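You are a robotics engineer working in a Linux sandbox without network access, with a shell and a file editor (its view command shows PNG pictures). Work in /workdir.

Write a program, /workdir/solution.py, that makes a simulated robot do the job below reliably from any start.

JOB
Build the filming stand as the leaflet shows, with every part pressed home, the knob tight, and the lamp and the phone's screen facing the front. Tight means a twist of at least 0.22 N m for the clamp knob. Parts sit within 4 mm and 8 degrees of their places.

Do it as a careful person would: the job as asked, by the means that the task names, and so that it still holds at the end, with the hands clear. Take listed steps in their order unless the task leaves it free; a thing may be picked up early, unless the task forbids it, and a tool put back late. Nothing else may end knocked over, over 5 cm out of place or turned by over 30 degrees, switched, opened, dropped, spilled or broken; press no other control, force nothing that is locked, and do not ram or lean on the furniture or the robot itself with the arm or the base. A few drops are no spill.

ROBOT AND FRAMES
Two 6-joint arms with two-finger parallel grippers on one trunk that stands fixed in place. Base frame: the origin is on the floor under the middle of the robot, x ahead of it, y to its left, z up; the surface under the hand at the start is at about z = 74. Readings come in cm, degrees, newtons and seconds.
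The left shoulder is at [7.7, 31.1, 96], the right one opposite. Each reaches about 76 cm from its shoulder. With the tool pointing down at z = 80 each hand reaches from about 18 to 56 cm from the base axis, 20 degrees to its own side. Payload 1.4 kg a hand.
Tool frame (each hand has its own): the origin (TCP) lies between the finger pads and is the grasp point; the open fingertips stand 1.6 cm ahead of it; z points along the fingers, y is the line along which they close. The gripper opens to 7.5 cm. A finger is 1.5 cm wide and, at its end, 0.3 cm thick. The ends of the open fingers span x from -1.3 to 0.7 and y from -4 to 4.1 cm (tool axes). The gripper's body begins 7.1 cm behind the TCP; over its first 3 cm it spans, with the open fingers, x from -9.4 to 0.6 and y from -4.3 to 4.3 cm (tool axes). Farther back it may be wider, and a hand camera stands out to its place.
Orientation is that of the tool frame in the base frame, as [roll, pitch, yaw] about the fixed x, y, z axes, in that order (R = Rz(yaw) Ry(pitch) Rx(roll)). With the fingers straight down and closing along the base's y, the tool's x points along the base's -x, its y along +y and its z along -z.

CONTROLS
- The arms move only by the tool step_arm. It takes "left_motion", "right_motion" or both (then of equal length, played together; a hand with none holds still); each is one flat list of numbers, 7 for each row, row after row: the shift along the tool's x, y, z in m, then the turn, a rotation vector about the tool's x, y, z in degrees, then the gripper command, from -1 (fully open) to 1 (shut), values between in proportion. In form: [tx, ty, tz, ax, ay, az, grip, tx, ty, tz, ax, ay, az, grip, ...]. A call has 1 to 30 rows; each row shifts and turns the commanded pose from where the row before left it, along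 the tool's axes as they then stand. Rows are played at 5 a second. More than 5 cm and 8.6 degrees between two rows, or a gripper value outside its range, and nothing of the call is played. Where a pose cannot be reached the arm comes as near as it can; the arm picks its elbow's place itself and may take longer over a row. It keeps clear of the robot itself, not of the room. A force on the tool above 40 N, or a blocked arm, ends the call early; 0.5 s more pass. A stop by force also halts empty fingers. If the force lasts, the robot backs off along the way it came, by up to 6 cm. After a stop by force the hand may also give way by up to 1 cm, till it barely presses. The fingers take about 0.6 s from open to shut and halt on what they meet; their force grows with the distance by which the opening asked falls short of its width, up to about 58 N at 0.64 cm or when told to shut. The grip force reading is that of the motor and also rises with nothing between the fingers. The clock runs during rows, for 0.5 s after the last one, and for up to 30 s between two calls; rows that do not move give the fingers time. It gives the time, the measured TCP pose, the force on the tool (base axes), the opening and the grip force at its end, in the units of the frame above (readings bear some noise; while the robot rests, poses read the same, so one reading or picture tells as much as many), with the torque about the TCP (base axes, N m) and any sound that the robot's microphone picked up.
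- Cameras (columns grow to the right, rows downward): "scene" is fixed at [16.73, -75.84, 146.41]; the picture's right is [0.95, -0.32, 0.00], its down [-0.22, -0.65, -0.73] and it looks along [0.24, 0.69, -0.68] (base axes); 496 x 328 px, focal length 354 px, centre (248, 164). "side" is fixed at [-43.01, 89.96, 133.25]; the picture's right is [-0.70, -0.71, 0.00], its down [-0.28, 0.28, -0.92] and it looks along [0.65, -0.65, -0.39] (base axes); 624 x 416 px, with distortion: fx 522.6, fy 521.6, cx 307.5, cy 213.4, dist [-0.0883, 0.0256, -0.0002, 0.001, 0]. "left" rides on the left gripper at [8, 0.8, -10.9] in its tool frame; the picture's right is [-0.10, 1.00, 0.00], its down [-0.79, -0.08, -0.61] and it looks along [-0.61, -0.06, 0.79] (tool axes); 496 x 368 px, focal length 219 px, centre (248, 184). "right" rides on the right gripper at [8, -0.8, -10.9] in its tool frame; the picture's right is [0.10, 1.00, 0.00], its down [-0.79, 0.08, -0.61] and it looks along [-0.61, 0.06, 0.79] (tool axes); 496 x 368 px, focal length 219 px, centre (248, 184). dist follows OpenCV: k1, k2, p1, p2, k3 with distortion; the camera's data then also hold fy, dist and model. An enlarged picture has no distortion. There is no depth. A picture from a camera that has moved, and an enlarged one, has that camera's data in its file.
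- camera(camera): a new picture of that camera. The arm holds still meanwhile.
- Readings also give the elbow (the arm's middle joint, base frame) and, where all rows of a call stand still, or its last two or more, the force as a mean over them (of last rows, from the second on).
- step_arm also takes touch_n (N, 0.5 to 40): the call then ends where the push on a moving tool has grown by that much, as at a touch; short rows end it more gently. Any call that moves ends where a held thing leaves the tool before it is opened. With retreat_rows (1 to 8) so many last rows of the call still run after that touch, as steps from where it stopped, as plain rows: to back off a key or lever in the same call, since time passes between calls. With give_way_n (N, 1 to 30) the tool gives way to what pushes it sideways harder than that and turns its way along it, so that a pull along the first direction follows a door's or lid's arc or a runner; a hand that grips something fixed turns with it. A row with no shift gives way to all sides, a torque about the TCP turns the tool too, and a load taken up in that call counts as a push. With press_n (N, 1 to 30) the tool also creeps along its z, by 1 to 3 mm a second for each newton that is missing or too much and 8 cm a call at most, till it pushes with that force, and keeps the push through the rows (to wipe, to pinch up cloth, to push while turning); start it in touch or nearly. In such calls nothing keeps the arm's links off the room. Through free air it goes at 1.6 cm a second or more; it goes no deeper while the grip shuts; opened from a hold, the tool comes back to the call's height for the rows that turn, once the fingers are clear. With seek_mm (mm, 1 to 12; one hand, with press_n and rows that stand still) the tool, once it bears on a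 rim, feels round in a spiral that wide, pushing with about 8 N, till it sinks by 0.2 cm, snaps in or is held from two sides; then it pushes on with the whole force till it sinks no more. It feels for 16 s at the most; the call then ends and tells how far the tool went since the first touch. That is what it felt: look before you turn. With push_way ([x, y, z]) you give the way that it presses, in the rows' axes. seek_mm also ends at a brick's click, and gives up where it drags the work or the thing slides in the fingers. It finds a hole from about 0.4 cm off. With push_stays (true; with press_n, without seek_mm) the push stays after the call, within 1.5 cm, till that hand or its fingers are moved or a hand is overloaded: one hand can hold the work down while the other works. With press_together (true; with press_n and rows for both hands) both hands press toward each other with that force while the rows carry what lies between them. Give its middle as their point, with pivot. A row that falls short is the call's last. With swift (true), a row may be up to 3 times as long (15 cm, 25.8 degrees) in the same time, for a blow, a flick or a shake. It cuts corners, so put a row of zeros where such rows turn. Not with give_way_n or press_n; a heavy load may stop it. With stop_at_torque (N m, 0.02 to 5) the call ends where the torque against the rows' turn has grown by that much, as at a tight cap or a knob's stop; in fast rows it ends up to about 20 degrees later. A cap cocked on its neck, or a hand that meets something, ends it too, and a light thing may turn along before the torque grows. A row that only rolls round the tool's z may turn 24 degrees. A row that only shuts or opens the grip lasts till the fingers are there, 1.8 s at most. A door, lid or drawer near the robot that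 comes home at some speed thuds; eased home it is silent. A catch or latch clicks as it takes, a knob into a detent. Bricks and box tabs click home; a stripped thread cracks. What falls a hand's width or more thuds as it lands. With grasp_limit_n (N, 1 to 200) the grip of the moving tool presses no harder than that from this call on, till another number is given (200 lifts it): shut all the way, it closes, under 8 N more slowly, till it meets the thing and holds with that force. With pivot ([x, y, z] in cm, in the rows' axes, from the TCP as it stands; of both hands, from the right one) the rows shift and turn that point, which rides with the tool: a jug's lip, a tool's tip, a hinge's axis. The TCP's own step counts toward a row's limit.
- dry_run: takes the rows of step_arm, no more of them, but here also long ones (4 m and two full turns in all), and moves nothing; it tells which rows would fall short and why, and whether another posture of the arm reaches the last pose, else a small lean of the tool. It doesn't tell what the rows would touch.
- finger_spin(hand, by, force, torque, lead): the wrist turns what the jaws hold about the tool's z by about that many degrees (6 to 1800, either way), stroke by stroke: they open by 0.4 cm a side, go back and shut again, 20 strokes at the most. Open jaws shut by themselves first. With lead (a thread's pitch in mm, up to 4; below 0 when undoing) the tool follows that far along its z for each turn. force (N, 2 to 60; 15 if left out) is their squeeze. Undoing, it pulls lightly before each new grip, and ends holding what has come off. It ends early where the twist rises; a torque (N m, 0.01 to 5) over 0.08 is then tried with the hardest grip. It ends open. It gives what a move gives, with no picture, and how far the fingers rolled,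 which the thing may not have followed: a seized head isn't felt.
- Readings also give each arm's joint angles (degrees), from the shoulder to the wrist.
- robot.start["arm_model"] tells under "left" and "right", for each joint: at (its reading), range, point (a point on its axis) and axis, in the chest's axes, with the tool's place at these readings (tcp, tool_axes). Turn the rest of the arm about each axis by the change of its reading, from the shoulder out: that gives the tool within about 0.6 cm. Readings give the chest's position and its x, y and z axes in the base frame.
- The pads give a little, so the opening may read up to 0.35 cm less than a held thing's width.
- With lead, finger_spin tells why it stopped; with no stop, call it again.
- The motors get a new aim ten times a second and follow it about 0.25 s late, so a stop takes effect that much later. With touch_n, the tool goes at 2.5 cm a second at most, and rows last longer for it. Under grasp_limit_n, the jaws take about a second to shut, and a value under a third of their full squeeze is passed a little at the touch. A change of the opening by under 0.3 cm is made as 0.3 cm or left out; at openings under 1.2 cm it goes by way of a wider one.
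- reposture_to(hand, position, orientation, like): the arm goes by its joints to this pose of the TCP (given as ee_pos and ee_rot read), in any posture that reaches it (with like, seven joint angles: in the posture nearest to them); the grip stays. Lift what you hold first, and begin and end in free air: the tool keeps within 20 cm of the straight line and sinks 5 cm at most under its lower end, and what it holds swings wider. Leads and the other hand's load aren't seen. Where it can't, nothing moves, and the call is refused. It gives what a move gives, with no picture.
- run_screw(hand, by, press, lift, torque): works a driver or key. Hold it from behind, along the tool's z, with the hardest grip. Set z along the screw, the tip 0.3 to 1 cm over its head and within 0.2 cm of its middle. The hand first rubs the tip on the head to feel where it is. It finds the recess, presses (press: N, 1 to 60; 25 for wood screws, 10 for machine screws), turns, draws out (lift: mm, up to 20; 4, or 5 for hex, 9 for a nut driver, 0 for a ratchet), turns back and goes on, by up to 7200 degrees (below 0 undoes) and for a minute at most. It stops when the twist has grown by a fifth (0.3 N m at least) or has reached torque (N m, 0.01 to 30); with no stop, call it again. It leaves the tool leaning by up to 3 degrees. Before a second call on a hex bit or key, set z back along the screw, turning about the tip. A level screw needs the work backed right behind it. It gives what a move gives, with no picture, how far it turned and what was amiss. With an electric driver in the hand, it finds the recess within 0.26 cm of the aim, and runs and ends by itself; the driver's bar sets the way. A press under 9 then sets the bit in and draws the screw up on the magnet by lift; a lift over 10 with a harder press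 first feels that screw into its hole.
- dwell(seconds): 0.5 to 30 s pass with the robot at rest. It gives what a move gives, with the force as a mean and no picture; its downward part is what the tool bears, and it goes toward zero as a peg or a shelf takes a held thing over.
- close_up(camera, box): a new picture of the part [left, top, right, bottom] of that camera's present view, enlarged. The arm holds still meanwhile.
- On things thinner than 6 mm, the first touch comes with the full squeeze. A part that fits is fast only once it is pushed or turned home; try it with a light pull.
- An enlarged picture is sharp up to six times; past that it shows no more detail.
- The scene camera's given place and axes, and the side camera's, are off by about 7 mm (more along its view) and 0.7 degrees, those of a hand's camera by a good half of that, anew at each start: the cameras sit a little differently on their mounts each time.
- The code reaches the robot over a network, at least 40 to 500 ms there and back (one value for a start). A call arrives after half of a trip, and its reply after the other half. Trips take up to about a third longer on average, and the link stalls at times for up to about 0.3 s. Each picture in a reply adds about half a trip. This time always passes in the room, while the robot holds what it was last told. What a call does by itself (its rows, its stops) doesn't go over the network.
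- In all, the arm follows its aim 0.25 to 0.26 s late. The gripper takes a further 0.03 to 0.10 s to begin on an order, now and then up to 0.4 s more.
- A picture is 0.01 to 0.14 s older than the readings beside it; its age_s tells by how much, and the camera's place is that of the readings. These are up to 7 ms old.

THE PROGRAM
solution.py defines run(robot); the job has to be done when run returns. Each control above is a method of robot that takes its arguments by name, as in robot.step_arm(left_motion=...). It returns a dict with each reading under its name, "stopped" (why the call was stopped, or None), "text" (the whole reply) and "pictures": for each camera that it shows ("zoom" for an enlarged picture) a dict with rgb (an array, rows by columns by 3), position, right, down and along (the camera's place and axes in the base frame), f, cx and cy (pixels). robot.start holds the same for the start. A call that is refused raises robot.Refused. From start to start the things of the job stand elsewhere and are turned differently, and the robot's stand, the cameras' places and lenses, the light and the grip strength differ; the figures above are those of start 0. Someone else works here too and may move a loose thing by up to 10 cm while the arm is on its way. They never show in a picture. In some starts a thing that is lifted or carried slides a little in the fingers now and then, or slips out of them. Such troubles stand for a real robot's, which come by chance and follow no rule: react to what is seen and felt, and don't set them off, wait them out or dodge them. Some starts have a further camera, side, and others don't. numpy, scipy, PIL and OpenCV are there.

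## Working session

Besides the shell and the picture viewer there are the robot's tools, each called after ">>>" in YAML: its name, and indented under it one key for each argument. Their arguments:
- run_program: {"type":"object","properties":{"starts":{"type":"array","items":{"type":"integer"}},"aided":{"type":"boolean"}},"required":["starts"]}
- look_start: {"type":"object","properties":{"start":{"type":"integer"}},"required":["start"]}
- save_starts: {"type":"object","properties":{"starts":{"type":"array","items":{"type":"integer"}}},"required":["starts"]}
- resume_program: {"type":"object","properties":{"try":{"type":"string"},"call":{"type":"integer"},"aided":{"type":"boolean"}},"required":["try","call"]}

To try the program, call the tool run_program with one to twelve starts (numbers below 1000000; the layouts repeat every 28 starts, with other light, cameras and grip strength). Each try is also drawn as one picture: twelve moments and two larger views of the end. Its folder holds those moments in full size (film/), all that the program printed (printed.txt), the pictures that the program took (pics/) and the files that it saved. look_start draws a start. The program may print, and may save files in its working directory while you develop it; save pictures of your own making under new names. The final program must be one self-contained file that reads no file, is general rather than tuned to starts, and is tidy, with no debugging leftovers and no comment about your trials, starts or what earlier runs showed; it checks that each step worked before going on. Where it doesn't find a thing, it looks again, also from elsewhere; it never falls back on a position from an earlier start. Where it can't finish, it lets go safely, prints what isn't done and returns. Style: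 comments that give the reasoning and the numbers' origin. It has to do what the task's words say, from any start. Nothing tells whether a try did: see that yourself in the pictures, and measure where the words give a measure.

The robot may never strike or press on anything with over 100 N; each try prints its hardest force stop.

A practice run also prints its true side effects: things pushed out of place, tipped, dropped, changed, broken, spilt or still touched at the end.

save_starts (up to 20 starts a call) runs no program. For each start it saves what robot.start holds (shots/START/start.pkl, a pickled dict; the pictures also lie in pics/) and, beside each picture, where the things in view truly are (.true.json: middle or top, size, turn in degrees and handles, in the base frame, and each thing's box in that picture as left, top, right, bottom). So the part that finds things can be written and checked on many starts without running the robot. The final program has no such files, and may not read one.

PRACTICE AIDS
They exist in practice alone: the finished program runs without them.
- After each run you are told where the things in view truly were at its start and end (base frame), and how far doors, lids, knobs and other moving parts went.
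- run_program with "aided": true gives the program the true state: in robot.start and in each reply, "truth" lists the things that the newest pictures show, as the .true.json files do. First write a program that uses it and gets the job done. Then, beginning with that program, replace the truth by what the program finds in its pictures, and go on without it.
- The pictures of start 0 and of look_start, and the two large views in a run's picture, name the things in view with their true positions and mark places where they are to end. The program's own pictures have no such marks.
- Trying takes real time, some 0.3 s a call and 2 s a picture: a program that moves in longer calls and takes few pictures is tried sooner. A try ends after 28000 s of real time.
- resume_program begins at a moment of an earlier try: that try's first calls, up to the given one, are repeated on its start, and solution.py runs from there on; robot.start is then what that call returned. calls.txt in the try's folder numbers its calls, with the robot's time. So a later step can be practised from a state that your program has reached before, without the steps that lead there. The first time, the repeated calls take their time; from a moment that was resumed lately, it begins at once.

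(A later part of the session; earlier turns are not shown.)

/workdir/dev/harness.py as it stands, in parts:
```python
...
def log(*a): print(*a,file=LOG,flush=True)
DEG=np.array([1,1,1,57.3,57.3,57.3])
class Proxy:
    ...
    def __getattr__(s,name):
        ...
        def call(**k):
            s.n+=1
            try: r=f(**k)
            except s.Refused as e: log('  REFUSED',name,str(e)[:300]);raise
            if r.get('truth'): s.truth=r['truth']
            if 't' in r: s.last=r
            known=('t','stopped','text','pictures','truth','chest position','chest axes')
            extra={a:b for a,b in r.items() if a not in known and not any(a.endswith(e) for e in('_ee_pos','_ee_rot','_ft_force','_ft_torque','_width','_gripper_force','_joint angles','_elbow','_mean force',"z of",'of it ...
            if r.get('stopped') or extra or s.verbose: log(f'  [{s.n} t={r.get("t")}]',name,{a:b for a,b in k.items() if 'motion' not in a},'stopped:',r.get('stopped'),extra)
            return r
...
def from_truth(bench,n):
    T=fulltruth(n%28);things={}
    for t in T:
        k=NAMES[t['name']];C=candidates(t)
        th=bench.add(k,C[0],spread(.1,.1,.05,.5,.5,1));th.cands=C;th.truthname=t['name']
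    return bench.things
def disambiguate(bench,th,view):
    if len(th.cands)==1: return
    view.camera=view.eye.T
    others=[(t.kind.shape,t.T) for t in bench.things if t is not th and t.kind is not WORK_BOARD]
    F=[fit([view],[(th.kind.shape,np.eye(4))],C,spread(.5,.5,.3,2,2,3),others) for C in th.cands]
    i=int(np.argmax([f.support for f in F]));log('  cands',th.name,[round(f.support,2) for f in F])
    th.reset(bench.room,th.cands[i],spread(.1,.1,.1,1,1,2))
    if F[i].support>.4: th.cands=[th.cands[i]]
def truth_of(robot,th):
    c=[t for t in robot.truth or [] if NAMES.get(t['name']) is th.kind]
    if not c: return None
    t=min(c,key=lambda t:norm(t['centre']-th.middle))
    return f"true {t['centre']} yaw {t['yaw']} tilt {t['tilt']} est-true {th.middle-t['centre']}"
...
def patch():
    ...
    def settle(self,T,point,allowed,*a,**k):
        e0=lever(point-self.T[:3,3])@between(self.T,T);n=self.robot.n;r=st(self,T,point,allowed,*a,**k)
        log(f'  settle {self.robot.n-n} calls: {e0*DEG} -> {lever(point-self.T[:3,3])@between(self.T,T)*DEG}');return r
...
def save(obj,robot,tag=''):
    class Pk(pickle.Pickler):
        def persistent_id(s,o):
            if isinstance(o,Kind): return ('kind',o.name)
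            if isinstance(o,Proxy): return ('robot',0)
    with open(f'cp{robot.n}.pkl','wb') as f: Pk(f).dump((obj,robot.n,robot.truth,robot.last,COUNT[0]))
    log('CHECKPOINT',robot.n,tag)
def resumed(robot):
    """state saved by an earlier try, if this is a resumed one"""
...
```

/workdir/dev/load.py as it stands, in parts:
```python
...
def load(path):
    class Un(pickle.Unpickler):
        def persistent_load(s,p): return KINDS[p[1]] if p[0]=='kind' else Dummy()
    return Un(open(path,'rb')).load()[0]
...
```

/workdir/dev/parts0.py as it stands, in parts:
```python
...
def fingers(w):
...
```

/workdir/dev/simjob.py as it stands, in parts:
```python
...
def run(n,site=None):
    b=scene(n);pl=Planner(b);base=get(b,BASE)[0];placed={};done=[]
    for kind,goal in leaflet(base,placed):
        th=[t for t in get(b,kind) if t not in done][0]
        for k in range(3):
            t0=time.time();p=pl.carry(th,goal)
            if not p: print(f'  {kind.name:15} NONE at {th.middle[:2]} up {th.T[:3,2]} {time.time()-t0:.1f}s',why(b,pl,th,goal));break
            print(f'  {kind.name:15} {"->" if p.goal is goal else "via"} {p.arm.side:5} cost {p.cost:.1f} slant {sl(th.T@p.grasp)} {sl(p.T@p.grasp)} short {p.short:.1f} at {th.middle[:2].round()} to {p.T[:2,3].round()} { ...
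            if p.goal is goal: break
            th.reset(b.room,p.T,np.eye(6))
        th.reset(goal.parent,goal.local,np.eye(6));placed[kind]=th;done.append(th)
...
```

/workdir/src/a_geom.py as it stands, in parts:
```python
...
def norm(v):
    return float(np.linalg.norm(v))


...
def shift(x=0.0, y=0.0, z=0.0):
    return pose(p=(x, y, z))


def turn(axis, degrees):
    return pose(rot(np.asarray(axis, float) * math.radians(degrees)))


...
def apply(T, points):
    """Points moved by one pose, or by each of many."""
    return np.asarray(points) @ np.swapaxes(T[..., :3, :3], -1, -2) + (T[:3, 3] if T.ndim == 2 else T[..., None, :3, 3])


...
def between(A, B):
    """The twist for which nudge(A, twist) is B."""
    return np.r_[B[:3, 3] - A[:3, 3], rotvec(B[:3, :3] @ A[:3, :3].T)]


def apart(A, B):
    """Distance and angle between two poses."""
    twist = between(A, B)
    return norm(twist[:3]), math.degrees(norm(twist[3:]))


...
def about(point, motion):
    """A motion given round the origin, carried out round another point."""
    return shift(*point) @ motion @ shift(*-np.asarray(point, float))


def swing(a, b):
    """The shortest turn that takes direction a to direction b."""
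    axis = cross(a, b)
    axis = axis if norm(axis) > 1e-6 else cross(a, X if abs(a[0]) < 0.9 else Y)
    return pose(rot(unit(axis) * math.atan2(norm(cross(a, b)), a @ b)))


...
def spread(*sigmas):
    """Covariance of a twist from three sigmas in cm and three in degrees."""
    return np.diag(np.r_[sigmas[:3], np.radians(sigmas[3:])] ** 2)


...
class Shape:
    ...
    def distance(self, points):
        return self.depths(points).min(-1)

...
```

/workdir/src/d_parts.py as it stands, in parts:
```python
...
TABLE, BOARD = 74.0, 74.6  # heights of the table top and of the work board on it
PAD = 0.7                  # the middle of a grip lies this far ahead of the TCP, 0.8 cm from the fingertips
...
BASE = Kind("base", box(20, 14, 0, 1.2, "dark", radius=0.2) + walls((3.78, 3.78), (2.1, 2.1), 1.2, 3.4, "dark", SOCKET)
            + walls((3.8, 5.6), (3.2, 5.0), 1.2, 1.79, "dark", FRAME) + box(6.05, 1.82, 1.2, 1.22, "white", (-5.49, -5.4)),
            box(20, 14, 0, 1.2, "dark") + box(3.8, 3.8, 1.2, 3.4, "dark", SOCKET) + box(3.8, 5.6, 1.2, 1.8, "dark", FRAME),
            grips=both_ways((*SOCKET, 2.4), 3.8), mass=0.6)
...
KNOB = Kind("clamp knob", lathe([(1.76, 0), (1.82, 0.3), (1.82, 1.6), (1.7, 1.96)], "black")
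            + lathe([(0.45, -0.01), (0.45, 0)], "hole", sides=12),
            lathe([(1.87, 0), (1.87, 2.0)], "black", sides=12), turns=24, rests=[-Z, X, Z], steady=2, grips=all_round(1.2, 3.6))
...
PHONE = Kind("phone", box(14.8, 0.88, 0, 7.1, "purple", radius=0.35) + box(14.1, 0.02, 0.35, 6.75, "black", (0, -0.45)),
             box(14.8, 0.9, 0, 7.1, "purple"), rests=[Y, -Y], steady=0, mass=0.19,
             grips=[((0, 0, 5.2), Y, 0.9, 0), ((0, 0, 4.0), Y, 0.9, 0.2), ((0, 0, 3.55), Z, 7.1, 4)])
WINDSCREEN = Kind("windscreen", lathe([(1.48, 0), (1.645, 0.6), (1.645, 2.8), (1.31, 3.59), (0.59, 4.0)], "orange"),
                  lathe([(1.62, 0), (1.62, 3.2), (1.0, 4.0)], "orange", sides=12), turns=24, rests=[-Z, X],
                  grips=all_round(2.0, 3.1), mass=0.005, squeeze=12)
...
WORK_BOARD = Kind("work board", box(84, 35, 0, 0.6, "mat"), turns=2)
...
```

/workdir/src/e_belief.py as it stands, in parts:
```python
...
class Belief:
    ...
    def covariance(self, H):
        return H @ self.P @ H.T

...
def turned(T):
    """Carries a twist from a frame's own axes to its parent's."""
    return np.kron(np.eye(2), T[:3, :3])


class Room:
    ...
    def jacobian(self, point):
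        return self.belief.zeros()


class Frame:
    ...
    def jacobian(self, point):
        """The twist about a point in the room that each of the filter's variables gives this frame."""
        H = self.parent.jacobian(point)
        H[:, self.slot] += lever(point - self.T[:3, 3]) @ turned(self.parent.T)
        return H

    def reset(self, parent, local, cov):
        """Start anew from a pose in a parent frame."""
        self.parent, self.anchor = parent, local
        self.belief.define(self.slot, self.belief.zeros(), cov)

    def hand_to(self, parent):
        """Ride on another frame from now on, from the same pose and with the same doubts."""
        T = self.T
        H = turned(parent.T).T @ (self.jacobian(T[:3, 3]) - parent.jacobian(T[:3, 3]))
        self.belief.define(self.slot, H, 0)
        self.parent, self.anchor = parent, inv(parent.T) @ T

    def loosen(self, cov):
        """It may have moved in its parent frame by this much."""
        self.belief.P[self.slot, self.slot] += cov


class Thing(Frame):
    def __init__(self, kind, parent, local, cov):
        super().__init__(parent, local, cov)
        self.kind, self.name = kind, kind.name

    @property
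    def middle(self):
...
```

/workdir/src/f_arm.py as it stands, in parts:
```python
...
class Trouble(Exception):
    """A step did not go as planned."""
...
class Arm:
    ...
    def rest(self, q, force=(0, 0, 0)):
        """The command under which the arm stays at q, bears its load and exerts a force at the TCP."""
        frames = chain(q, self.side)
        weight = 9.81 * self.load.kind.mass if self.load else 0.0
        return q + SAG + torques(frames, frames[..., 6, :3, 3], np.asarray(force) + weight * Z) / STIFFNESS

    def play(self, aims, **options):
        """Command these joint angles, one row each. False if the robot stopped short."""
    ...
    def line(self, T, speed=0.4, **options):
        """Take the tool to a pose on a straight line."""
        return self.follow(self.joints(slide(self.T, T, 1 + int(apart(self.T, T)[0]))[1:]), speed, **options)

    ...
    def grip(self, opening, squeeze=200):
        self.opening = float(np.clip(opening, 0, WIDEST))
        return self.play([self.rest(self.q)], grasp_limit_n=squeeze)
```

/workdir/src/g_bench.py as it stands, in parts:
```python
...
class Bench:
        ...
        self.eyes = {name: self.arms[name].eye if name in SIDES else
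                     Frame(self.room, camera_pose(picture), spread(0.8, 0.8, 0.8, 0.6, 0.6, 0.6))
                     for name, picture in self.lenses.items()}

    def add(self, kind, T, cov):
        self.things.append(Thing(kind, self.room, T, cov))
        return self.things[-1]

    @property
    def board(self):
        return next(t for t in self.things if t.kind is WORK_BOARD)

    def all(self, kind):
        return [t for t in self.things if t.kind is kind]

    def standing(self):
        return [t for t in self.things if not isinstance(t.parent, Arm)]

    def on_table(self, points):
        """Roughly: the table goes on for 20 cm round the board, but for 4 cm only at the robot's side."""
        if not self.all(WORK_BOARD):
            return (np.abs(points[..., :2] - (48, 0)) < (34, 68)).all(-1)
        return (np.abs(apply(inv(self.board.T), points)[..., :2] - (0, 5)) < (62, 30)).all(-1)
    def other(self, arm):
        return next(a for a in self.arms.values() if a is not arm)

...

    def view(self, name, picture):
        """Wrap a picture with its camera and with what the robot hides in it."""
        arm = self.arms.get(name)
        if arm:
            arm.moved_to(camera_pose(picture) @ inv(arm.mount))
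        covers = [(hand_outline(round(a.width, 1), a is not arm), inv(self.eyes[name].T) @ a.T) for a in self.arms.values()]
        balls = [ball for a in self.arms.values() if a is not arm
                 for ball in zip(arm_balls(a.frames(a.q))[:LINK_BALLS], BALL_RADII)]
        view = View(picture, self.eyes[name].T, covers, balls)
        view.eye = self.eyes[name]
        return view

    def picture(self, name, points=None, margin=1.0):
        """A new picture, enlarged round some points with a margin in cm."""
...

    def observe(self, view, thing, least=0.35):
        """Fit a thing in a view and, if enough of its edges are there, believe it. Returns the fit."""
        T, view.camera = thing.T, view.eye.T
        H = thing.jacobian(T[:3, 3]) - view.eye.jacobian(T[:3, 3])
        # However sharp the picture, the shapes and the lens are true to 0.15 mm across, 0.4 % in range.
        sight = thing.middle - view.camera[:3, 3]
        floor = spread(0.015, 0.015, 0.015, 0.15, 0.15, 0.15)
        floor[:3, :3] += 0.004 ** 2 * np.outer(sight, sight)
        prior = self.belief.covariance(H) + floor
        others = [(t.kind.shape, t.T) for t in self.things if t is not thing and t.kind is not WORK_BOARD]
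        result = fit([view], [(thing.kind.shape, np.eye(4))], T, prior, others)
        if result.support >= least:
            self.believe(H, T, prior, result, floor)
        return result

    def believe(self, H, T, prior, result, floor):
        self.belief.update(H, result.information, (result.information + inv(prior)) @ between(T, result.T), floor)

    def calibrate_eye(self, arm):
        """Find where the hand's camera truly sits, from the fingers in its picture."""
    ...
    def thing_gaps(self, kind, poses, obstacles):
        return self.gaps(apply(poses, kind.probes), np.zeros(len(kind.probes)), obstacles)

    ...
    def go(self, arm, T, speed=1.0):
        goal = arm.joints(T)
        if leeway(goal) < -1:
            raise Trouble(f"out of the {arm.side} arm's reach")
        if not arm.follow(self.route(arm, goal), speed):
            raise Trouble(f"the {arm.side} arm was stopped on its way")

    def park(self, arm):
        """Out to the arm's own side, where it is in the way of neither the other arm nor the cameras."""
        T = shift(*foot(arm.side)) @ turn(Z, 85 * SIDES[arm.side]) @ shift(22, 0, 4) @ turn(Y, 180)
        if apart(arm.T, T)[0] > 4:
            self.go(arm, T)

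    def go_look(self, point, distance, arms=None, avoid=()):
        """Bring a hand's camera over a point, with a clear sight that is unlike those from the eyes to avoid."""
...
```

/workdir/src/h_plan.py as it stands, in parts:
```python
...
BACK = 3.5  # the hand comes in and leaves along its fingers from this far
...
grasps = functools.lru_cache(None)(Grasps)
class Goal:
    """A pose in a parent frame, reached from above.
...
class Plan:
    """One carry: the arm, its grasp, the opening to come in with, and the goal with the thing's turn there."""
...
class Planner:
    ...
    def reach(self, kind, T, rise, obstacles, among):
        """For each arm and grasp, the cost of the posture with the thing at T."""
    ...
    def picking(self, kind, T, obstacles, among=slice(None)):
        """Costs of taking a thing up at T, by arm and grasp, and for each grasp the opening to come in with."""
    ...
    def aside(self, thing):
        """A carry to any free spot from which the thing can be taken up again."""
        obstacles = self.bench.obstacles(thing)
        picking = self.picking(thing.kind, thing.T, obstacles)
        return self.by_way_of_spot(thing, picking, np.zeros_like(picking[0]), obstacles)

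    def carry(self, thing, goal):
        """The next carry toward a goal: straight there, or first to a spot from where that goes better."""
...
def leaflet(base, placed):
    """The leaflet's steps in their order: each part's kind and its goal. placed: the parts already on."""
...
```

```bash
cd /workdir && python3 - <<'E'
p='src/g_bench.py';s=open(p).read()
a=s.index('    def observe(self');b=s.index('    def believe(')
new='''    def observe(self, view, thing, least=0.35, jump=None):
        """Fit a thing in a view and, if enough of its edges are there, believe it. Returns the fit.

        jump: the covariance of a slip or a push that the thing may or may not have had.
        """
        T, view.camera = thing.T, view.eye.T
        H = thing.jacobian(T[:3, 3]) - view.eye.jacobian(T[:3, 3])
        # However sharp the picture, the shapes and the lens are true to 0.15 mm across, 0.4 % in range.
        sight = thing.middle - view.camera[:3, 3]
        floor = spread(0.015, 0.015, 0.015, 0.15, 0.15, 0.15)
        floor[:3, :3] += 0.004 ** 2 * np.outer(sight, sight)
        prior = self.belief.covariance(H) + floor
        others = [(t.kind.shape, t.T) for t in self.things if t is not thing and t.kind is not WORK_BOARD]
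        result = fit([view], [(thing.kind.shape, np.eye(4))], T, prior, others)
        if jump is not None:
            wider = prior + turned(thing.parent.T) @ jump @ turned(thing.parent.T).T
            moved = max((fit([view], [(thing.kind.shape, np.eye(4))], T, wider, others, start, wide=start is None)
                         for start in (result.T, None, None)), key=lambda option: option.support)
            change = between(T, moved.T)
            surprise = change @ inv(prior + moved.cov) @ change
            if moved.support >= least and (moved.support > result.support + 0.07 or
                                           moved.support > result.support - 0.02 and surprise > 25):
                thing.loosen(jump)
                result, prior = moved, wider
        if result.support >= least:
            self.believe(H, T, prior, result, floor)
        return result

'''
s=s[:a]+new+s[b:]
s=s.replace('''    def view(self, name, picture):''','''    def view(self, name, picture):''')
open(p,'w').write(s)
p='src/e_belief.py';s=open(p).read()
s=s.replace('''        self.kind, self.name = kind, kind.name
''','''        self.kind, self.name = kind, kind.name
        self.checked = False  # seen from near since it last may have moved
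''').replace('''    @property
    def middle(self):
        return apply(self.T, self.kind.shape.middle)''','''    @property
    def middle(self):
        return apply(self.T, self.kind.shape.middle)

    @property
    def corners(self):
        return apply(self.T, self.kind.body.corners)''')
open(p,'w').write(s)
E
cat > src/j_scout.py <<'E'
from i_search import *


class Scout:
    def __init__(self, bench):
        self.bench = bench
E
cat > src/k_job.py <<'E'
from j_scout import *

# --------------------------------------------------------------------------------------
# The job.
# --------------------------------------------------------------------------------------
SLIP = spread(0.5, 0.05, 0.5, 2, 9, 2)     # how a thing may slide between the pads, in the tool's axes
NUDGE = spread(0.8, 0.8, 0.1, 2, 2, 8)     # how a thing may be pushed about on the table
SEATED = spread(0.04, 0.04, 0.04, 0.6, 0.6, 1.5)  # the play of a part in its seat


def in_axes(T, cov):
    return turned(T) @ cov @ turned(T).T


class Job:
    def __init__(self, robot):
        self.robot, self.bench = robot, Bench(robot)
        self.planner, self.scout = Planner(self.bench), Scout(self.bench)
        self.placed, self.built = {}, []

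    # ---- looking while at work

    def look_at_load(self, arm):
        """Check that the hand still holds its load, and see how."""
        thing = arm.load
        if arm.width < 0.4:
            raise Trouble(f"the {thing.name} is not in the hand")
        view = self.bench.picture(arm.side, thing.corners)
        if self.bench.observe(view, thing, jump=SLIP).support < 0.35:
            raise Trouble(f"the {thing.name} does not sit in the hand as it should")

    def look_at_stand(self, arm, points=None, margin=1.0):
        """Fit the held part and all built parts in one picture, so that the camera's errors cancel."""
        view = self.bench.picture(arm.side, points, margin)
        if arm.load:
            self.bench.observe(view, arm.load, jump=SLIP)
        fits = [self.bench.observe(view, thing, jump=NUDGE if thing.kind is BASE else None) for thing in self.built]
        return sum(f.support * f.count for f in fits) / (1 + sum(f.count for f in fits))

    # ---- taking and letting go

    def grasp(self, thing, plan):
        """Come in along the fingers, close them on the thing, and check the width."""
        bench, arm = self.bench, plan.arm
        bench.park(bench.other(arm))
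        arm.opening = plan.opening
        bench.go(arm, thing.T @ plan.grasp @ shift(z=-BACK))
        view = bench.picture(arm.side, thing.corners, 1.5)
        if bench.observe(view, thing, jump=NUDGE if thing.parent is bench.room else None).support < 0.35:
            thing.checked = False
            raise Trouble(f"the {thing.name} is not where it was")
        T = thing.T @ plan.grasp
        for back, allowed in ((2, spread(0.2, 0.15, 0.4, 2, 2, 2)), (0, spread(0.15, 0.12, 0.12, 2, 2, 2))):
            if not arm.line(T @ shift(z=-back), 0.3):
                raise Trouble(f"the hand was stopped short of the {thing.name}")
            arm.settle(T @ shift(z=-back), T[:3, 3], in_axes(T, allowed))
        arm.grip(0, thing.kind.squeeze)
        # The pads give, so the opening reads up to 0.35 cm less than the width; foam gives more.
        if not -0.5 - (thing.kind is WINDSCREEN) < arm.width - plan.width < 0.25:
            thing.checked = False
            raise Trouble(f"the fingers did not close on the {thing.name} as planned")

    def take(self, thing, plan):
        """Grasp a thing and lift it clear of where it lay or stood."""
        arm = plan.arm
        self.grasp(thing, plan)
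        thing.hand_to(arm)
        # The pads square the thing up and centre it.
        middle = apply(thing.local @ plan.grasp, PAD * Z)
        squared = shift(y=-middle[1]) @ about(middle, swing((thing.local @ plan.grasp)[:3, 1], Y)) @ thing.local
        thing.reset(arm, squared, spread(0.15, 0.05, 0.15, 1, 2, 1))
        arm.load = thing
        if not arm.line(shift(z=3) @ arm.T, 0.3):
            raise Trouble(f"the {thing.name} did not come up freely")
        self.look_at_load(arm)

    def let_go(self, arm, parent):
        """Open just enough to leave, and draw back along the fingers."""
        thing, arm.load = arm.load, None
        if thing:
            thing.hand_to(parent)
        arm.grip(arm.width + 1.2)
        arm.line(arm.T @ shift(z=-BACK))

    def tool_at(self, plan, height):
        """The tool's pose at which its load is this far above its goal."""
        return shift(z=height) @ plan.T @ inv(plan.arm.load.local)

    def height(self, plan):
        """How far the load is above its goal."""
        return plan.arm.load.middle[2] - apply(plan.T, plan.arm.load.kind.shape.middle)[2]

    def set_down(self, plan):
        bench, arm = self.bench, plan.arm
        thing = arm.load
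        bench.go(arm, self.tool_at(plan, 2))
        self.look_at_load(arm)
        arm.line(self.tool_at(plan, 1), 0.2)
        arm.settle(self.tool_at(plan, 1), thing.middle, spread(0.4, 0.4, 0.3, 1.5, 1.5, 3))
        arm.line(self.tool_at(plan, -0.25), 0.12)
        self.let_go(arm, bench.room)
        thing.loosen(spread(0.15, 0.15, 0.1, 1.5, 1.5, 2))
        thing.checked = bench.observe(bench.picture(arm.side, thing.corners, 1.5), thing, jump=NUDGE).support > 0.45

    # ---- fitting a part

    def line_up(self, plan):
        """Hold the load's lower end 0.4 cm over its mate's mouth, to within 0.5 mm as the camera sees it."""
        arm, depth = plan.arm, plan.goal.depth
        for gap in (1.0, 0.4, 0.4):
            mouth = plan.T[:3, 3] + depth * Z
            if abs(self.height(plan) - depth - gap) > 0.3:
                arm.line(self.tool_at(plan, depth + gap), 0.2)
            error = arm.settle(self.tool_at(plan, depth + gap), mouth, spread(0.05, 0.05, 0.2, 1, 1, 1) * (1 + 8 * (gap > 0.5)))
            self.look_at_stand(arm, mouth + np.outer((2.5, -1.5), Z), 2.5)
        return arm.settle(self.tool_at(plan, depth + 0.4), mouth, spread(0.05, 0.05, 0.2, 1, 1, 1))

    def enter(self, plan):
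        """Bring the load's lower end into its mate."""
        bench, arm, goal = self.bench, plan.arm, plan.goal
        bench.go(arm, self.tool_at(plan, goal.rise + 1))
        self.look_at_load(arm)
        if self.look_at_stand(arm) < 0.3:
            raise Trouble("the stand is not where it was")
        arm.line(self.tool_at(plan, goal.rise), 0.2)
        arm.settle(self.tool_at(plan, goal.rise), plan.T[:3, 3] + goal.depth * Z, spread(0.15, 0.15, 0.4, 2, 2, 2))
        bite = min(goal.depth, 1.0)
        for attempt in range(4):
            self.line_up(plan)
            arm.line(self.tool_at(plan, goal.depth - bite - 0.1), 0.1)
            if self.height(plan) > goal.depth - bite / 2 and attempt % 2:
                arm.play([arm.rest(arm.q)] * 3, press_n=9, seek_mm=4, push_way=(-arm.T[2, :3]).tolist())
            if self.height(plan) < goal.depth - bite / 2:
                return
            arm.line(shift(z=1) @ arm.T, 0.2)
        raise Trouble(f"the {arm.load.name} does not go in")

    def sink(self, plan):
        """Slide the load down in short strokes, each aimed at the mate's axis anew."""
        arm, stuck = plan.arm, 0
        while stuck < 3 and self.height(plan) > plan.short + 0.25:
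            before = self.height(plan)
            arm.line(self.tool_at(plan, max(plan.short - 0.1, before - 2)), 0.2, force=-3 * stuck * Z)
            stuck = stuck + 1 if self.height(plan) > before - 0.15 else 0

    def push(self, arm, most=32):
        """Push straight down, ever harder, until a snap is heard. Returns whether it was."""
        arm.heard.clear()
        for force in (*np.arange(8, most, 6), most):
            if not arm.play([arm.rest(arm.q, -(force - step) * Z) for step in (3, 0, 0)]) or any("snap" in sound for sound in arm.heard):
                break
        arm.play([arm.rest(arm.q, -share * force * Z) for share in (0.5, 0.2)])
        arm.play([arm.rest(arm.q)])
        return any("snap" in sound for sound in arm.heard)

    def upright_grasp(self, thing):
        """The grasp on a seated part that bends the soft wrist least under a push."""
        G, obstacles = grasps(thing.kind), self.bench.obstacles(thing)
        costs, openings = self.planner.picking(thing.kind, thing.T, obstacles)
        costs += wrist_lever(thing.T @ G.poses) / 1.5 + np.linalg.norm(apply(G.poses, PAD * Z[None])[:, 0, :2], axis=1)
        a, i = np.unravel_index(costs.argmin(), costs.shape)
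        if np.isinf(costs[a, i]):
            raise Trouble(f"the {thing.name} cannot be reached to press it")
        return Plan(costs[a, i], self.planner.arms[a], G.poses[i], G.widths[i], openings[i], None, None, 0)

    def seat(self, thing, goal):
        """From now on a part rides on its mate."""
        symmetry = min(thing.kind.symmetries, key=lambda S: apart(goal.T @ S, thing.T)[1])
        thing.reset(goal.parent, goal.local @ symmetry, SEATED)

    def move_base(self):
        bench, base = self.bench, self.bench.all(BASE)[0]
        site = self.choose_site()
        bench.reserved = [(BASE.body, site)]
        for _ in range(12):
            loose = [t for t in bench.things if t.kind.grips and t.kind is not BASE and t.kind is not PHONE]
            blocking = [t for t in loose if bench.thing_gaps(t.kind, t.T[None], bench.reserved)[0] < 0.55 and False or
                        min(BASE.body.distance(apply(inv(T) @ t.T, t.kind.probes)).min() - margin for T, margin in ((site, 1.5), (base.T, 0.3))) < 0]
            if not blocking:
                break
            thing = max(blocking, key=lambda t: t.middle[2])
            self.scout.inspect(thing)
            plan = self.planner.aside(thing)
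            self.take(thing, plan)
            self.set_down(plan)
        goal = Goal(bench.room, site)
        for _ in range(3):
            self.scout.inspect(base)
            plan = self.planner.carry(base, goal)
            self.take(base, plan)
            self.set_down(plan)
            if plan.goal is goal:
                break
        self.built.append(base)
        return base

    def choose_site(self):
        """With its front toward -y and standing a little to the left, every step is within one arm's reach."""
        bench = self.bench
        sites = np.array([shift(x, y, BOARD) @ turn(Z, yaw) for x in np.arange(30, 47) for y in np.arange(7, 18) for yaw in (-5, 0, 5)])
        cost = ((sites[:, 0, 3] - 36) / 4) ** 2 + ((sites[:, 1, 3] - 11) / 2.5) ** 2 + (sites[:, 1, 0] / 0.15) ** 2
        cost += 1e3 * np.maximum(np.abs(apply(inv(bench.board.T) @ sites, BASE.body.corners)[..., :2]) - (42, 19), 0).max((1, 2))
        for thing in bench.things:
            if thing.kind not in (BASE, WORK_BOARD):
                gap = BASE.body.distance(apply(inv(sites) @ thing.T, thing.kind.probes)).min(1)
                cost += (gap < 1.5) * 1.5 if thing.kind.steady and thing.kind.grips else 50 * np.maximum(2.5 - gap, 0)
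        return sites[cost.argmin()]

    def fit_part(self, kind, goal):
        bench = self.bench
        thing = min((t for t in bench.all(kind) if t not in self.built), key=lambda t: norm(t.middle - goal.T[:3, 3]))
        for _ in range(4):
            self.scout.inspect(thing)
            plan = self.planner.carry(thing, goal)
            if plan is None:
                raise Trouble(f"no way to carry the {thing.name}")
            self.take(thing, plan)
            if plan.goal is goal:
                break
            self.set_down(plan)
        arm = plan.arm
        self.enter(plan)
        self.sink(plan)
        if kind is KNOB:
            self.tighten(plan)
        else:
            if plan.short > 0.1 or wrist_lever(arm.T) > 6.5:
                self.let_go(arm, goal.parent)
                self.seat(thing, goal)
                thing.loosen(spread(0, 0, 0.3, 1, 1, 1))
                plan = self.upright_grasp(thing)
                arm = plan.arm
                self.grasp(thing, plan)
            self.push(arm)
        self.let_go(arm, goal.parent)
        self.seat(thing, goal)
        self.built.append(thing)
        self.placed[kind] = thing
        self.look_at_stand(arm, thing.corners, 2)

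    def tighten(self, plan):
        arm = plan.arm
        arm.take(self.robot.finger_spin(hand=arm.side, by=1800, force=15, torque=0.3, lead=1.25))
        arm.aim = None

    def work(self):
        self.scout.survey()
        base = self.move_base()
        for kind, goal in leaflet(base, self.placed):
            self.fit_part(kind, goal)
        for arm in self.bench.arms.values():
            self.bench.park(arm)


def wrist_lever(tools):
    """How far to the side of the TCP the wrist stands."""
    return np.linalg.norm(tools[..., :2, 0] * TOOL[0] + tools[..., :2, 2] * TOOL[1], axis=-1)
E
cat > dev/aid.py <<'E'
"""logging hooks and truth-based scout"""
from harness import *
import k_job
from k_job import Job,Scout,wrist_lever
sl=lambda T:round(math.degrees(math.acos(np.clip(-T[2,2],-1,1))))
def wrap(cls,name,before=None,after=None):
    f=getattr(cls,name)
    def g(self,*a,**k):
        if before: before(self,*a,**k)
        r=f(self,*a,**k)
        if after: after(self,r,*a,**k)
        return r
    setattr(cls,name,g)
def hooks():
    now=lambda j:f"[{j.robot.n} t={j.robot.last['t']:.0f}]"
    wrap(Job,'grasp',lambda j,th,p:log(now(j),'GRASP',th.name,p.arm.side,f'cost {p.cost:.1f} slant {sl(th.T@p.grasp)}',('' if p.goal is None else f'-> {sl(p.T@p.grasp)} to {p.T[:3,3].round(1)} short {p.short:.1f}'),'at',th.middle.round(1),'grip',p.grasp[:3,3]),
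         lambda j,r,th,p:log('  width',p.arm.width,'want',p.width,'off',between(th.T@p.grasp,p.arm.T)*DEG))
    wrap(Job,'take',None,lambda j,r,th,p:log('  in hand',between(inv(p.grasp),th.local)*DEG,'F',p.arm.reply[p.arm.side+'_ft_force']))
    st=lambda tag:(lambda j,r,p:log(' ',now(j),tag,'off',between(p.T,p.arm.load.T)*DEG,'h %.2f'%j.height(p),'F',p.arm.reply[p.arm.side+'_ft_force']))
    for n in('line_up','enter','sink'): wrap(Job,n,None,st(n))
    wrap(Job,'push',None,lambda j,r,arm,**k:log(' ',now(j),'push snap',r,'lever %.1f'%wrist_lever(arm.T)))
    wrap(Job,'fit_part',lambda j,k,g:(save(j,j.robot,k.name),log(now(j),'STEP',k.name)),lambda j,r,k,g:log(now(j),'DONE',k.name,truth_of(j.robot,j.placed[k])))
def truthful(n):
    def survey(s):
        b=s.bench;from_truth(b,n)
        for a in b.arms.values(): b.calibrate_eye(a)
        for a in b.arms.values(): b.park(a)
    def inspect(s,th):
        b=s.bench
        if th.checked: return
        arm=b.go_look(th.middle,26);v=b.picture(arm.side,th.corners,2)
        if hasattr(th,'cands'): disambiguate(b,th,v);th.cands=[0]
        b.observe(v,th,jump=k_job.NUDGE);th.checked=True
    Scout.survey=survey;Scout.inspect=inspect
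def main(robot,aided=True):
    try:
        n=int(os.getcwd().split('start')[-1]);hooks()
        if aided: truthful(n)
        r=resumed(robot)
        if r:
            j=r[1];k=len(j.built)-1
            for i,(kind,goal) in enumerate(k_job.leaflet(j.built[0],j.placed)):
                if i>=k: j.fit_part(kind,goal)
        else:
            patch();Job(Proxy(robot)).work()
    except Exception: log(traceback.format_exc())
E
cat > solution.py <<'E'
import sys; sys.path[:0]=['/workdir/src','/workdir/dev']
import aid
def run(robot): aid.main(robot)
E
./py -c "import aid" && rm log.txt
```

```text
(no output)
```

>>> run_program:
  starts: [8,12]
  aided: true

```text
start 8: the program ran to its end; ended at 430 s after 297 calls; force stops 0; side effects: none; picture: runs/020_start8/film.png
truly, at the start (base frame, cm): stand base middle [44.6, 5.6, 76.3], turned -91.0 degrees; spacer sleeve middle [40.6, 39.4, 75.5], turned -56.0 degrees; short stand arm middle [61.5, 29.2, 75.6], turned 88.0 degrees; spacer sleeve middle [31.3, 4.0, 75.5], turned -174.0 degrees; long stand arm middle [54.1, 38.6, 75.6], turned 96.0 degrees; spacer sleeve middle [35.2, 25.6, 75.5], turned 66.0 degrees; medium stand arm middle [56.0, 9.4, 75.6], turned -7.0 degrees; phone middle [50.4, -10.5, 78.6], turned 179.0 degrees; shutter remote middle [34.1, -33.2, 75.4], turned -113.0 degrees; square column middle [26.8, -29.9, 75.9], turned 99.0 degrees; clamp knob middle [31.5, -7.6, 75.6], turned 118.0 degrees; microphone middle [63.4, -2.7, 75.2], turned 42.0 degrees; foam windscreen middle [66.0, -24.7, 75.5], turned 75.0 degrees; video lamp middle [49.2, -30.5, 78.7], turned -91.0 degrees; phone cradle middle [50.4, -14.3, 77.1], turned -1.0 degrees; parts block middle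 [49.2, -27.5, 75.7], turned -91.0 degrees
truly, at the end (base frame, cm): stand base middle [34.9, 11.8, 76.3], turned -1.0 degrees; spacer sleeve middle [40.6, 39.4, 75.5], turned -56.0 degrees; short stand arm middle [61.5, 29.1, 75.6], turned 88.0 degrees; spacer sleeve middle [32.0, 42.5, 75.5], turned -58.0 degrees; long stand arm middle [54.1, 38.6, 75.6], turned 96.0 degrees; spacer sleeve middle [35.1, 14.4, 78.9], turned -1.0 degrees; medium stand arm middle [56.1, 9.4, 75.6], turned -8.0 degrees; phone middle [50.4, -10.5, 78.6], turned 179.0 degrees; shutter remote middle [41.7, 8.3, 76.7], turned -2.0 degrees; square column middle [50.4, 16.6, 75.9], turned 126.0 degrees; clamp knob middle [31.5, -7.6, 75.6], turned 118.0 degrees; microphone middle [63.4, -2.7, 75.2], turned 42.0 degrees; foam windscreen middle [66.0, -24.7, 75.5], turned 75.0 degrees; video lamp middle [49.2, -30.5, 78.7], turned -91.0 degrees; phone cradle middle [50.4, -14.3, 77.1], turned -1.0 degrees; work board middle [44.6, 5.5, 74.3], turned -91.0 degrees

start 12: the program ran to its end; ended at 276 s after 170 calls; force stops 0; side effects: rig column is still touched; rig column does not stay where it was left; picture: runs/020_start12/film.png
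truly, at the start (base frame, cm): stand base middle [52.1, 2.2, 76.3], turned -87.0 degrees; spacer sleeve middle [32.8, 18.2, 75.5], turned -154.0 degrees; short stand arm middle [55.4, 25.4, 75.6], turned 114.0 degrees; spacer sleeve middle [42.2, 43.1, 75.5], turned 119.0 degrees; long stand arm middle [46.9, 31.4, 75.6], turned -87.0 degrees; spacer sleeve middle [25.8, 24.6, 75.5], turned -62.0 degrees; medium stand arm middle [27.2, -2.9, 75.6], turned 23.0 degrees; phone middle [48.4, -12.1, 78.6], turned -177.0 degrees; shutter remote middle [32.4, -35.9, 75.4], turned 6.0 degrees; square column middle [31.4, -23.1, 75.9], turned 8.0 degrees; clamp knob middle [31.4, -13.9, 75.6], turned 3.0 degrees; microphone middle [34.9, -42.1, 75.1], turned 101.0 degrees; foam windscreen middle [27.5, -31.5, 76.1], turned 10.0 degrees; video lamp middle [48.3, -32.1, 78.7], turned -87.0 degrees; phone cradle middle [48.5, -15.9, 77.1], turned 3.0 degrees; work board middle [41.6, 3.6, 74.3], turned -87.0 degrees
truly, at the end (base frame, cm): stand base middle [37.2, 8.9, 76.3], turned -3.0 degrees; spacer sleeve middle [35.9, 29.2, 75.5], turned -18.0 degrees; short stand arm middle [55.1, 25.5, 75.6], turned 114.0 degrees; spacer sleeve middle [42.0, 43.1, 75.5], turned 119.0 degrees; long stand arm middle [46.6, 31.5, 75.6], turned -87.0 degrees; spacer sleeve middle [25.5, 24.6, 75.5], turned -61.0 degrees; medium stand arm middle [27.1, -2.8, 75.6], turned 24.0 degrees; phone middle [48.2, -12.0, 78.6], turned -177.0 degrees; shutter remote middle [43.8, 5.1, 76.7], turned 177.0 degrees; square column middle [37.7, 11.2, 88.8], turned -94.0 degrees; clamp knob middle [31.3, -13.8, 75.6], turned 3.0 degrees; microphone middle [34.9, -42.1, 75.1], turned 101.0 degrees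; foam windscreen middle [27.4, -31.6, 76.1], turned -65.0 degrees; video lamp middle [48.2, -32.0, 78.7], turned -87.0 degrees; phone cradle middle [48.4, -15.8, 77.1], turned 3.0 degrees; work board middle [41.3, 3.7, 74.3], turned -87.0 degrees
```

```bash
cd /workdir && ./lg 200 start8 "^  o[0-9]\|settle\|cands\|CHECK" 220; ./lg 40 start12 "^  o[0-9]\|settle\|cands\|CHECK" 220
```

```text
runs/020_start8
[8 t=18] GRASP sleeve left cost 2.3 slant 1 -> 0 to [32.3 42.6 74.6] short 0.0 at [31.3  4.  75.5] grip [-0.  -0.   1.9]
  width 3.12 want 3.2 off [-0.05 -0.02 -0.01 -0.07 -0.08 -0.17]
  in hand [-0.1  -0.01  0.03 -0.34 -0.28 -0.02] F [-0.4, 0.1, -3.4]
[26 t=47] GRASP base left cost 0.9 slant 4 -> 4 to [36.  11.  74.6] short 0.0 at [44.6  5.6 76.3] grip [-0.05  2.5   3.1 ]
  width 3.79 want 3.8 off [-0.01  0.04 -0.01 -0.87  0.16  0.12]
  in hand [-0.05 -0.    0.01 -0.15  0.74 -0.1 ] F [-13.9, 9.9, -19.6]
[51 t=82] STEP shutter remote
[54 t=91] GRASP shutter remote right cost 2.2 slant 11 -> 11 to [41.6  8.3 75.7] short 0.5 at [ 34.1 -33.2  75.4] grip [-0.   -0.14  2.24]
  width 2.91 want 3.0 off [-0.04  0.03 -0.07  0.04  0.03 -0.1 ]
  in hand [-0.04  0.02 -0.1  -0.24  0.23  0.02] F [0.6, -0.8, -4.0]
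  [85 t=127] line_up off [ 0.02  0.01  0.82 -0.14 -0.48 -0.06] h 0.82 F [7.2, 7.9, -0.2]
  [86 t=128] enter off [-0.    0.02  0.27 -0.12 -0.4   0.01] h 0.27 F [-1.9, -2.6, 2.5]
  [86 t=128] sink off [-0.    0.02  0.27 -0.12 -0.4   0.01] h 0.27 F [-1.9, -2.6, 2.5]
[88 t=131] GRASP shutter remote left cost 3.3 slant 7  at [41.6  8.3 76.5] grip [-0.    0.09  2.24]
  width 2.9 want 3.0 off [ 0.09 -0.07  0.07 -0.6  -0.24 -0.08]
  [106 t=162] push snap False lever 2.0
[109 t=164] DONE shutter remote true [41.6, 8.4, 76.7] yaw -1.0 tilt 0 est-true [ 0.02 -0.05 -0.  ]
[109 t=164] STEP column
[113 t=176] GRASP column left cost 4.1 slant 48 -> 45 to [34.9 14.4 75.9] short 0.0 at [ 26.8 -29.9  75.8] grip [-0.49 -0.    8.49]
  width 1.95 want 2.0 off [-0.03  0.08 -0.08 -1.33 -0.03 -0.22]
  in hand [0.02 0.04 0.08 0.03 1.21 0.1 ] F [-0.5, 0.2, -5.3]
  [154 t=231] line_up off [-0.06 -0.03  2.46 -0.06  0.2   0.07] h 2.46 F [0.0, -0.7, -1.2]
  [178 t=254] line_up off [-0.16 -0.12  2.64 -0.81  0.32 -0.06] h 2.62 F [1.1, -0.4, -4.2]
  [180 t=272.7] step_arm {'press_n': 9, 'seek_mm': 4, 'push_way': [-0.8283434412249563, 0.017409824258671276, 0.5599500347342428]} stopped: None {'the left tool went since the first touch': [0.77, -0.74, -0.25]}
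  [201 t=292] line_up off [-0.09 -0.01  2.56  0.09 -0.53  1.48] h 2.56 F [0.2, 0.4, 0.1]
  [202 t=294] enter off [ 0.02 -0.06  1.39 -0.25  0.26  0.26] h 1.38 F [-5.3, -2.7, 2.6]
  [208 t=302] sink off [ 0.07 -0.67  1.12 -2.95  0.37  0.53] h 1.02 F [-1.4, 1.7, 10.6]
[210 t=305] GRASP column left cost 1.0 slant 14  at [34.  16.  82.7] grip [-0.   0.  10.7]
  width 1.98 want 2.0 off [ 0.65 -0.43  0.98 -1.01 -0.86  0.15]
  [230 t=334] push snap False lever 0.2
[233 t=337] DONE column true [34.8, 14.2, 85.8] yaw 93.0 tilt 3 est-true [-0.82  1.62 -3.14]
[233 t=337] STEP sleeve
[235 t=344] GRASP sleeve left cost 2.4 slant 19 -> 5 to [34.  14.5 77.6] short 0.0 at [35.2 25.6 75.5] grip [ 0.   -0.23  1.86]
  width 3.12 want 3.2 off [ 0.02 -0.01 -0.01 -0.26 -0.53  0.02]
  in hand [ 0.06 -0.01 -0.1   1.14  0.9   0.54] F [-0.3, 0.9, -2.9]
  [270 t=391] line_up off [ 0.08 -0.04 11.73 -0.59 -0.84  0.47] h 11.73 F [4.4, -4.0, -0.4]
  [271 t=393] enter off [-0.04  0.12 10.3  -0.21 -0.29  0.1 ] h 10.30 F [0.2, 0.6, 2.6]
  [277 t=400] sink off [-0.1   0.06 -0.01  0.21  0.21 -0.02] h -0.01 F [-2.0, 2.5, 2.0]
[279 t=403] GRASP sleeve left cost 7.4 slant 15  at [35.  14.4 79.6] grip [0.18 0.   1.88]
  width 3.1 want 3.2 off [ 0.05  0.02 -0.12 -0.38 -0.41  0.15]
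  [292 t=422] push snap False lever 8.7
[295 t=425] DONE sleeve true [35.1, 14.4, 78.9] yaw -1.0 tilt 0 est-true [-0.02  0.09  0.56]
[295 t=425] STEP short arm
Traceback (most recent call last):
  File "/workdir/dev/aid.py", line 45, in main
    patch();Job(Proxy(robot)).work()
            ~~~~~~~~~~~~~~~~~~~~~~^^
  File "/workdir/src/k_job.py", line 250, in work
    self.fit_part(kind, goal)
    ~~~~~~~~~~~~~^^^^^^^^^^^^
  File "/workdir/dev/aid.py", line 10, in g
    r=f(self,*a,**k)
  File "/workdir/src/k_job.py", line 216, in fit_part
    raise Trouble(f"no way to carry the {thing.name}")
f_arm.Trouble: no way to carry the short arm

runs/020_start12
  [149 t=243.9] step_arm {} stopped: None {'stops so far': 1}
  [150 t=244.8] step_arm {} stopped: None {'stops so far': 1}
  [150 t=245] push snap False lever 1.8
  [151 t=245.8] step_arm {'grasp_limit_n': 200} stopped: None {'stops so far': 1}
  [152 t=247.5] step_arm {} stopped: None {'stops so far': 1}
[153 t=248] DONE shutter remote true [43.8, 5.1, 76.7] yaw 177.0 tilt 0 est-true [-0.16  0.8   0.14]
[153 t=248] STEP column
  [154 t=252.2] step_arm {} stopped: None {'stops so far': 1}
[155 t=252] GRASP column right cost 5.8 slant 18 -> 79 to [37.3 12.2 76.2] short 0.0 at [ 31.3 -23.   75.9] grip [-0.68  0.    8.18]
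  [156 t=255.5] step_arm {} stopped: None {'stops so far': 1}
  [158 t=257.4] step_arm {} stopped: None {'stops so far': 1}
  [159 t=258.4] step_arm {} stopped: None {'stops so far': 1}
  [160 t=259.7] step_arm {} stopped: None {'stops so far': 1}
  [161 t=260.8] step_arm {} stopped: None {'stops so far': 1}
  [162 t=262.0] step_arm {} stopped: None {'stops so far': 1}
  [163 t=263.0] step_arm {} stopped: None {'stops so far': 1}
  [164 t=264.4] step_arm {'grasp_limit_n': 200} stopped: None {'stops so far': 1}
  width 1.95 want 2.0 off [ 0.1  -0.02 -0.01  0.02 -0.43 -0.45]
  [165 t=266.1] step_arm {} stopped: None {'stops so far': 1}
  in hand [ 0.14 -0.01  0.09  0.    1.76 -0.21] F [1.4, 0.1, -4.6]
  [167 t=273.3] step_arm {} stopped: None {'stops so far': 1}
  [168 t=274.8] step_arm {} stopped: None {'stops so far': 1}
Traceback (most recent call last):
  File "/workdir/dev/aid.py", line 45, in main
    patch();Job(Proxy(robot)).work()
            ~~~~~~~~~~~~~~~~~~~~~~^^
  File "/workdir/src/k_job.py", line 250, in work
    self.fit_part(kind, goal)
    ~~~~~~~~~~~~~^^^^^^^^^^^^
  File "/workdir/dev/aid.py", line 10, in g
    r=f(self,*a,**k)
  File "/workdir/src/k_job.py", line 222, in fit_part
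    self.enter(plan)
    ~~~~~~~~~~^^^^^^
  File "/workdir/dev/aid.py", line 10, in g
    r=f(self,*a,**k)
  File "/workdir/src/k_job.py", line 124, in enter
    raise Trouble("the stand is not where it was")
f_arm.Trouble: the stand is not where it was
```

```bash
cd /workdir && sed -i "s/'_mean force',/'_mean force','stops so far',/" dev/harness.py; grep -v "stops so far': 1}$\|^  o[0-9]\|settle\|cands\|CHECK" runs/020_start12/log.txt | head -30 | cut -c1-250;  grep "stopped: [^N]" runs/020_start12/log.txt | cut -c1-400; awk '/\[154 t=231/,/233 t=337/' runs/020_start8/log.txt | grep -v "remote" | tail -52 | cut -c1-200
```

```text
[8 t=18] GRASP sleeve left cost 2.3 slant 0 -> 0 to [36.2 29.2 74.6] short 0.0 at [32.8 18.2 75.5] grip [-0.  -0.   1.9]
  width 3.1 want 3.2 off [-0.09  0.   -0.07  0.21  0.   -0.03]
  in hand [-0.11 -0.02  0.01 -0.14 -0.82  0.02] F [-0.6, 0.2, -4.1]
[26 t=51] GRASP base right cost 2.1 slant 30 -> 30 to [36.  12.  74.6] short 0.0 at [52.1  2.2 76.3] grip [-0.    2.15  3.01]
  width 3.8 want 3.8 off [-0.08  0.1  -0.05  0.3  -0.31  0.41]
  in hand [ 0.27  0.01 -0.   -0.04 -1.74  0.07] F [-5.2, -5.2, -15.5]
[53 t=98] STEP shutter remote
[55 t=103] GRASP shutter remote right cost 2.1 slant 11 -> 13 to [43.4  5.9 76.1] short 0.5 at [ 32.4 -35.9  75.4] grip [-0.    0.14  2.24]
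  width 2.9 want 3.0 off [-0.16  0.11  0.01 -0.21  0.86  0.14]
  in hand [-0.06  0.01  0.05 -0.86  0.3  -0.15] F [-0.9, -1.2, -4.7]
  [96 t=162] line_up off [-0.01 -0.01  0.92 -0.93  0.66 -0.03] h 0.92 F [-9.3, -10.1, -0.8]
  [107 t=174] line_up off [-0.04 -0.02  1.04 -0.14  0.1  -0.  ] h 1.04 F [-1.7, -1.5, 0.8]
  [109 t=194.4] step_arm {'press_n': 9, 'seek_mm': 4, 'push_way': [0.19644522679152127, 0.011385146443184928, 0.980448698969658]} stopped: None {'the right tool went since the first touch': [0.0, 0.02, -0.08]}
  [127 t=216] line_up off [ 0.03 -0.02  1.   -0.28  0.25  0.06] h 1.00 F [-1.2, -1.7, -0.6]
  [128 t=218] enter off [-0.13 -0.3   0.24 -0.74  0.39  0.14] h 0.24 F [8.0, 8.2, 2.8]
  [128 t=218] sink off [-0.13 -0.3   0.24 -0.74  0.39  0.14] h 0.24 F [8.0, 8.2, 2.8]
[130 t=221] GRASP shutter remote right cost 3.4 slant 9  at [43.6  5.8 76.7] grip [-0.    0.09  2.24]
  width 2.9 want 3.0 off [-0.12 -0.19 -0.24  0.07  0.44 -0.33]
  [147 t=241.7] step_arm {} stopped: stopped in row 3 (right hand): the arm was blocked; the commanded pose is now the measured one {'stops so far': 1, 'stopped in row 3 (right hand)': 'the arm was blocked; the commanded pose is now the measured one'
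  [150 t=245] push snap False lever 1.8
[153 t=248] DONE shutter remote true [43.8, 5.1, 76.7] yaw 177.0 tilt 0 est-true [-0.16  0.8   0.14]
[153 t=248] STEP column
[155 t=252] GRASP column right cost 5.8 slant 18 -> 79 to [37.3 12.2 76.2] short 0.0 at [ 31.3 -23.   75.9] grip [-0.68  0.    8.18]
  width 1.95 want 2.0 off [ 0.1  -0.02 -0.01  0.02 -0.43 -0.45]
  in hand [ 0.14 -0.01  0.09  0.    1.76 -0.21] F [1.4, 0.1, -4.6]
Traceback (most recent call last):
  File "/workdir/dev/aid.py", line 45, in main
    patch();Job(Proxy(robot)).work()
            ~~~~~~~~~~~~~~~~~~~~~~^^
  File "/workdir/src/k_job.py", line 250, in work
  [147 t=241.7] step_arm {} stopped: stopped in row 3 (right hand): the arm was blocked; the commanded pose is now the measured one {'stops so far': 1, 'stopped in row 3 (right hand)': 'the arm was blocked; the commanded pose is now the measured one'}
[210 t=305] GRASP column left cost 1.0 slant 14  at [34.  16.  82.7] grip [-0.   0.  10.7]
  o35 [213] column sup 0.36 n 231 d [ 0.06 -0.52 -0.09  0.45  1.05  4.26] true [33.9, 14.5, 85.8] yaw 90.0 tilt 0 est-true [ 0.07  1.13 -3.27]
  settle 1 calls: [-0.15  0.14 -0.19  0.1   0.56  0.02] -> [ 0.    0.06 -0.09 -0.17  0.06  0.08]
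  settle 6 calls: [-1.05  0.45 -0.88  1.35  2.72 -0.17] -> [-1.15  0.59 -0.9   1.29  2.06  0.21]
  width 1.98 want 2.0 off [ 0.65 -0.43  0.98 -1.01 -0.86  0.15]
  [230 t=334] push snap False lever 0.2
  o36 [233] base sup 0.16 n 293 d [-0.06 -0.02 -0.24  0.11 -0.17 -0.09] true [34.9, 11.8, 76.3] yaw -1.0 tilt 0 est-true [-0.92 -0.16 -0.13]
  o36 [233] column sup 0.34 n 227 d [ 0.39 -0.1   0.22 -0.19 -0.04 -2.18] true [34.8, 14.2, 85.8] yaw 93.0 tilt 3 est-true [-0.82  1.62 -3.14]
[233 t=337] DONE column true [34.8, 14.2, 85.8] yaw 93.0 tilt 3 est-true [-0.82  1.62 -3.14]
```

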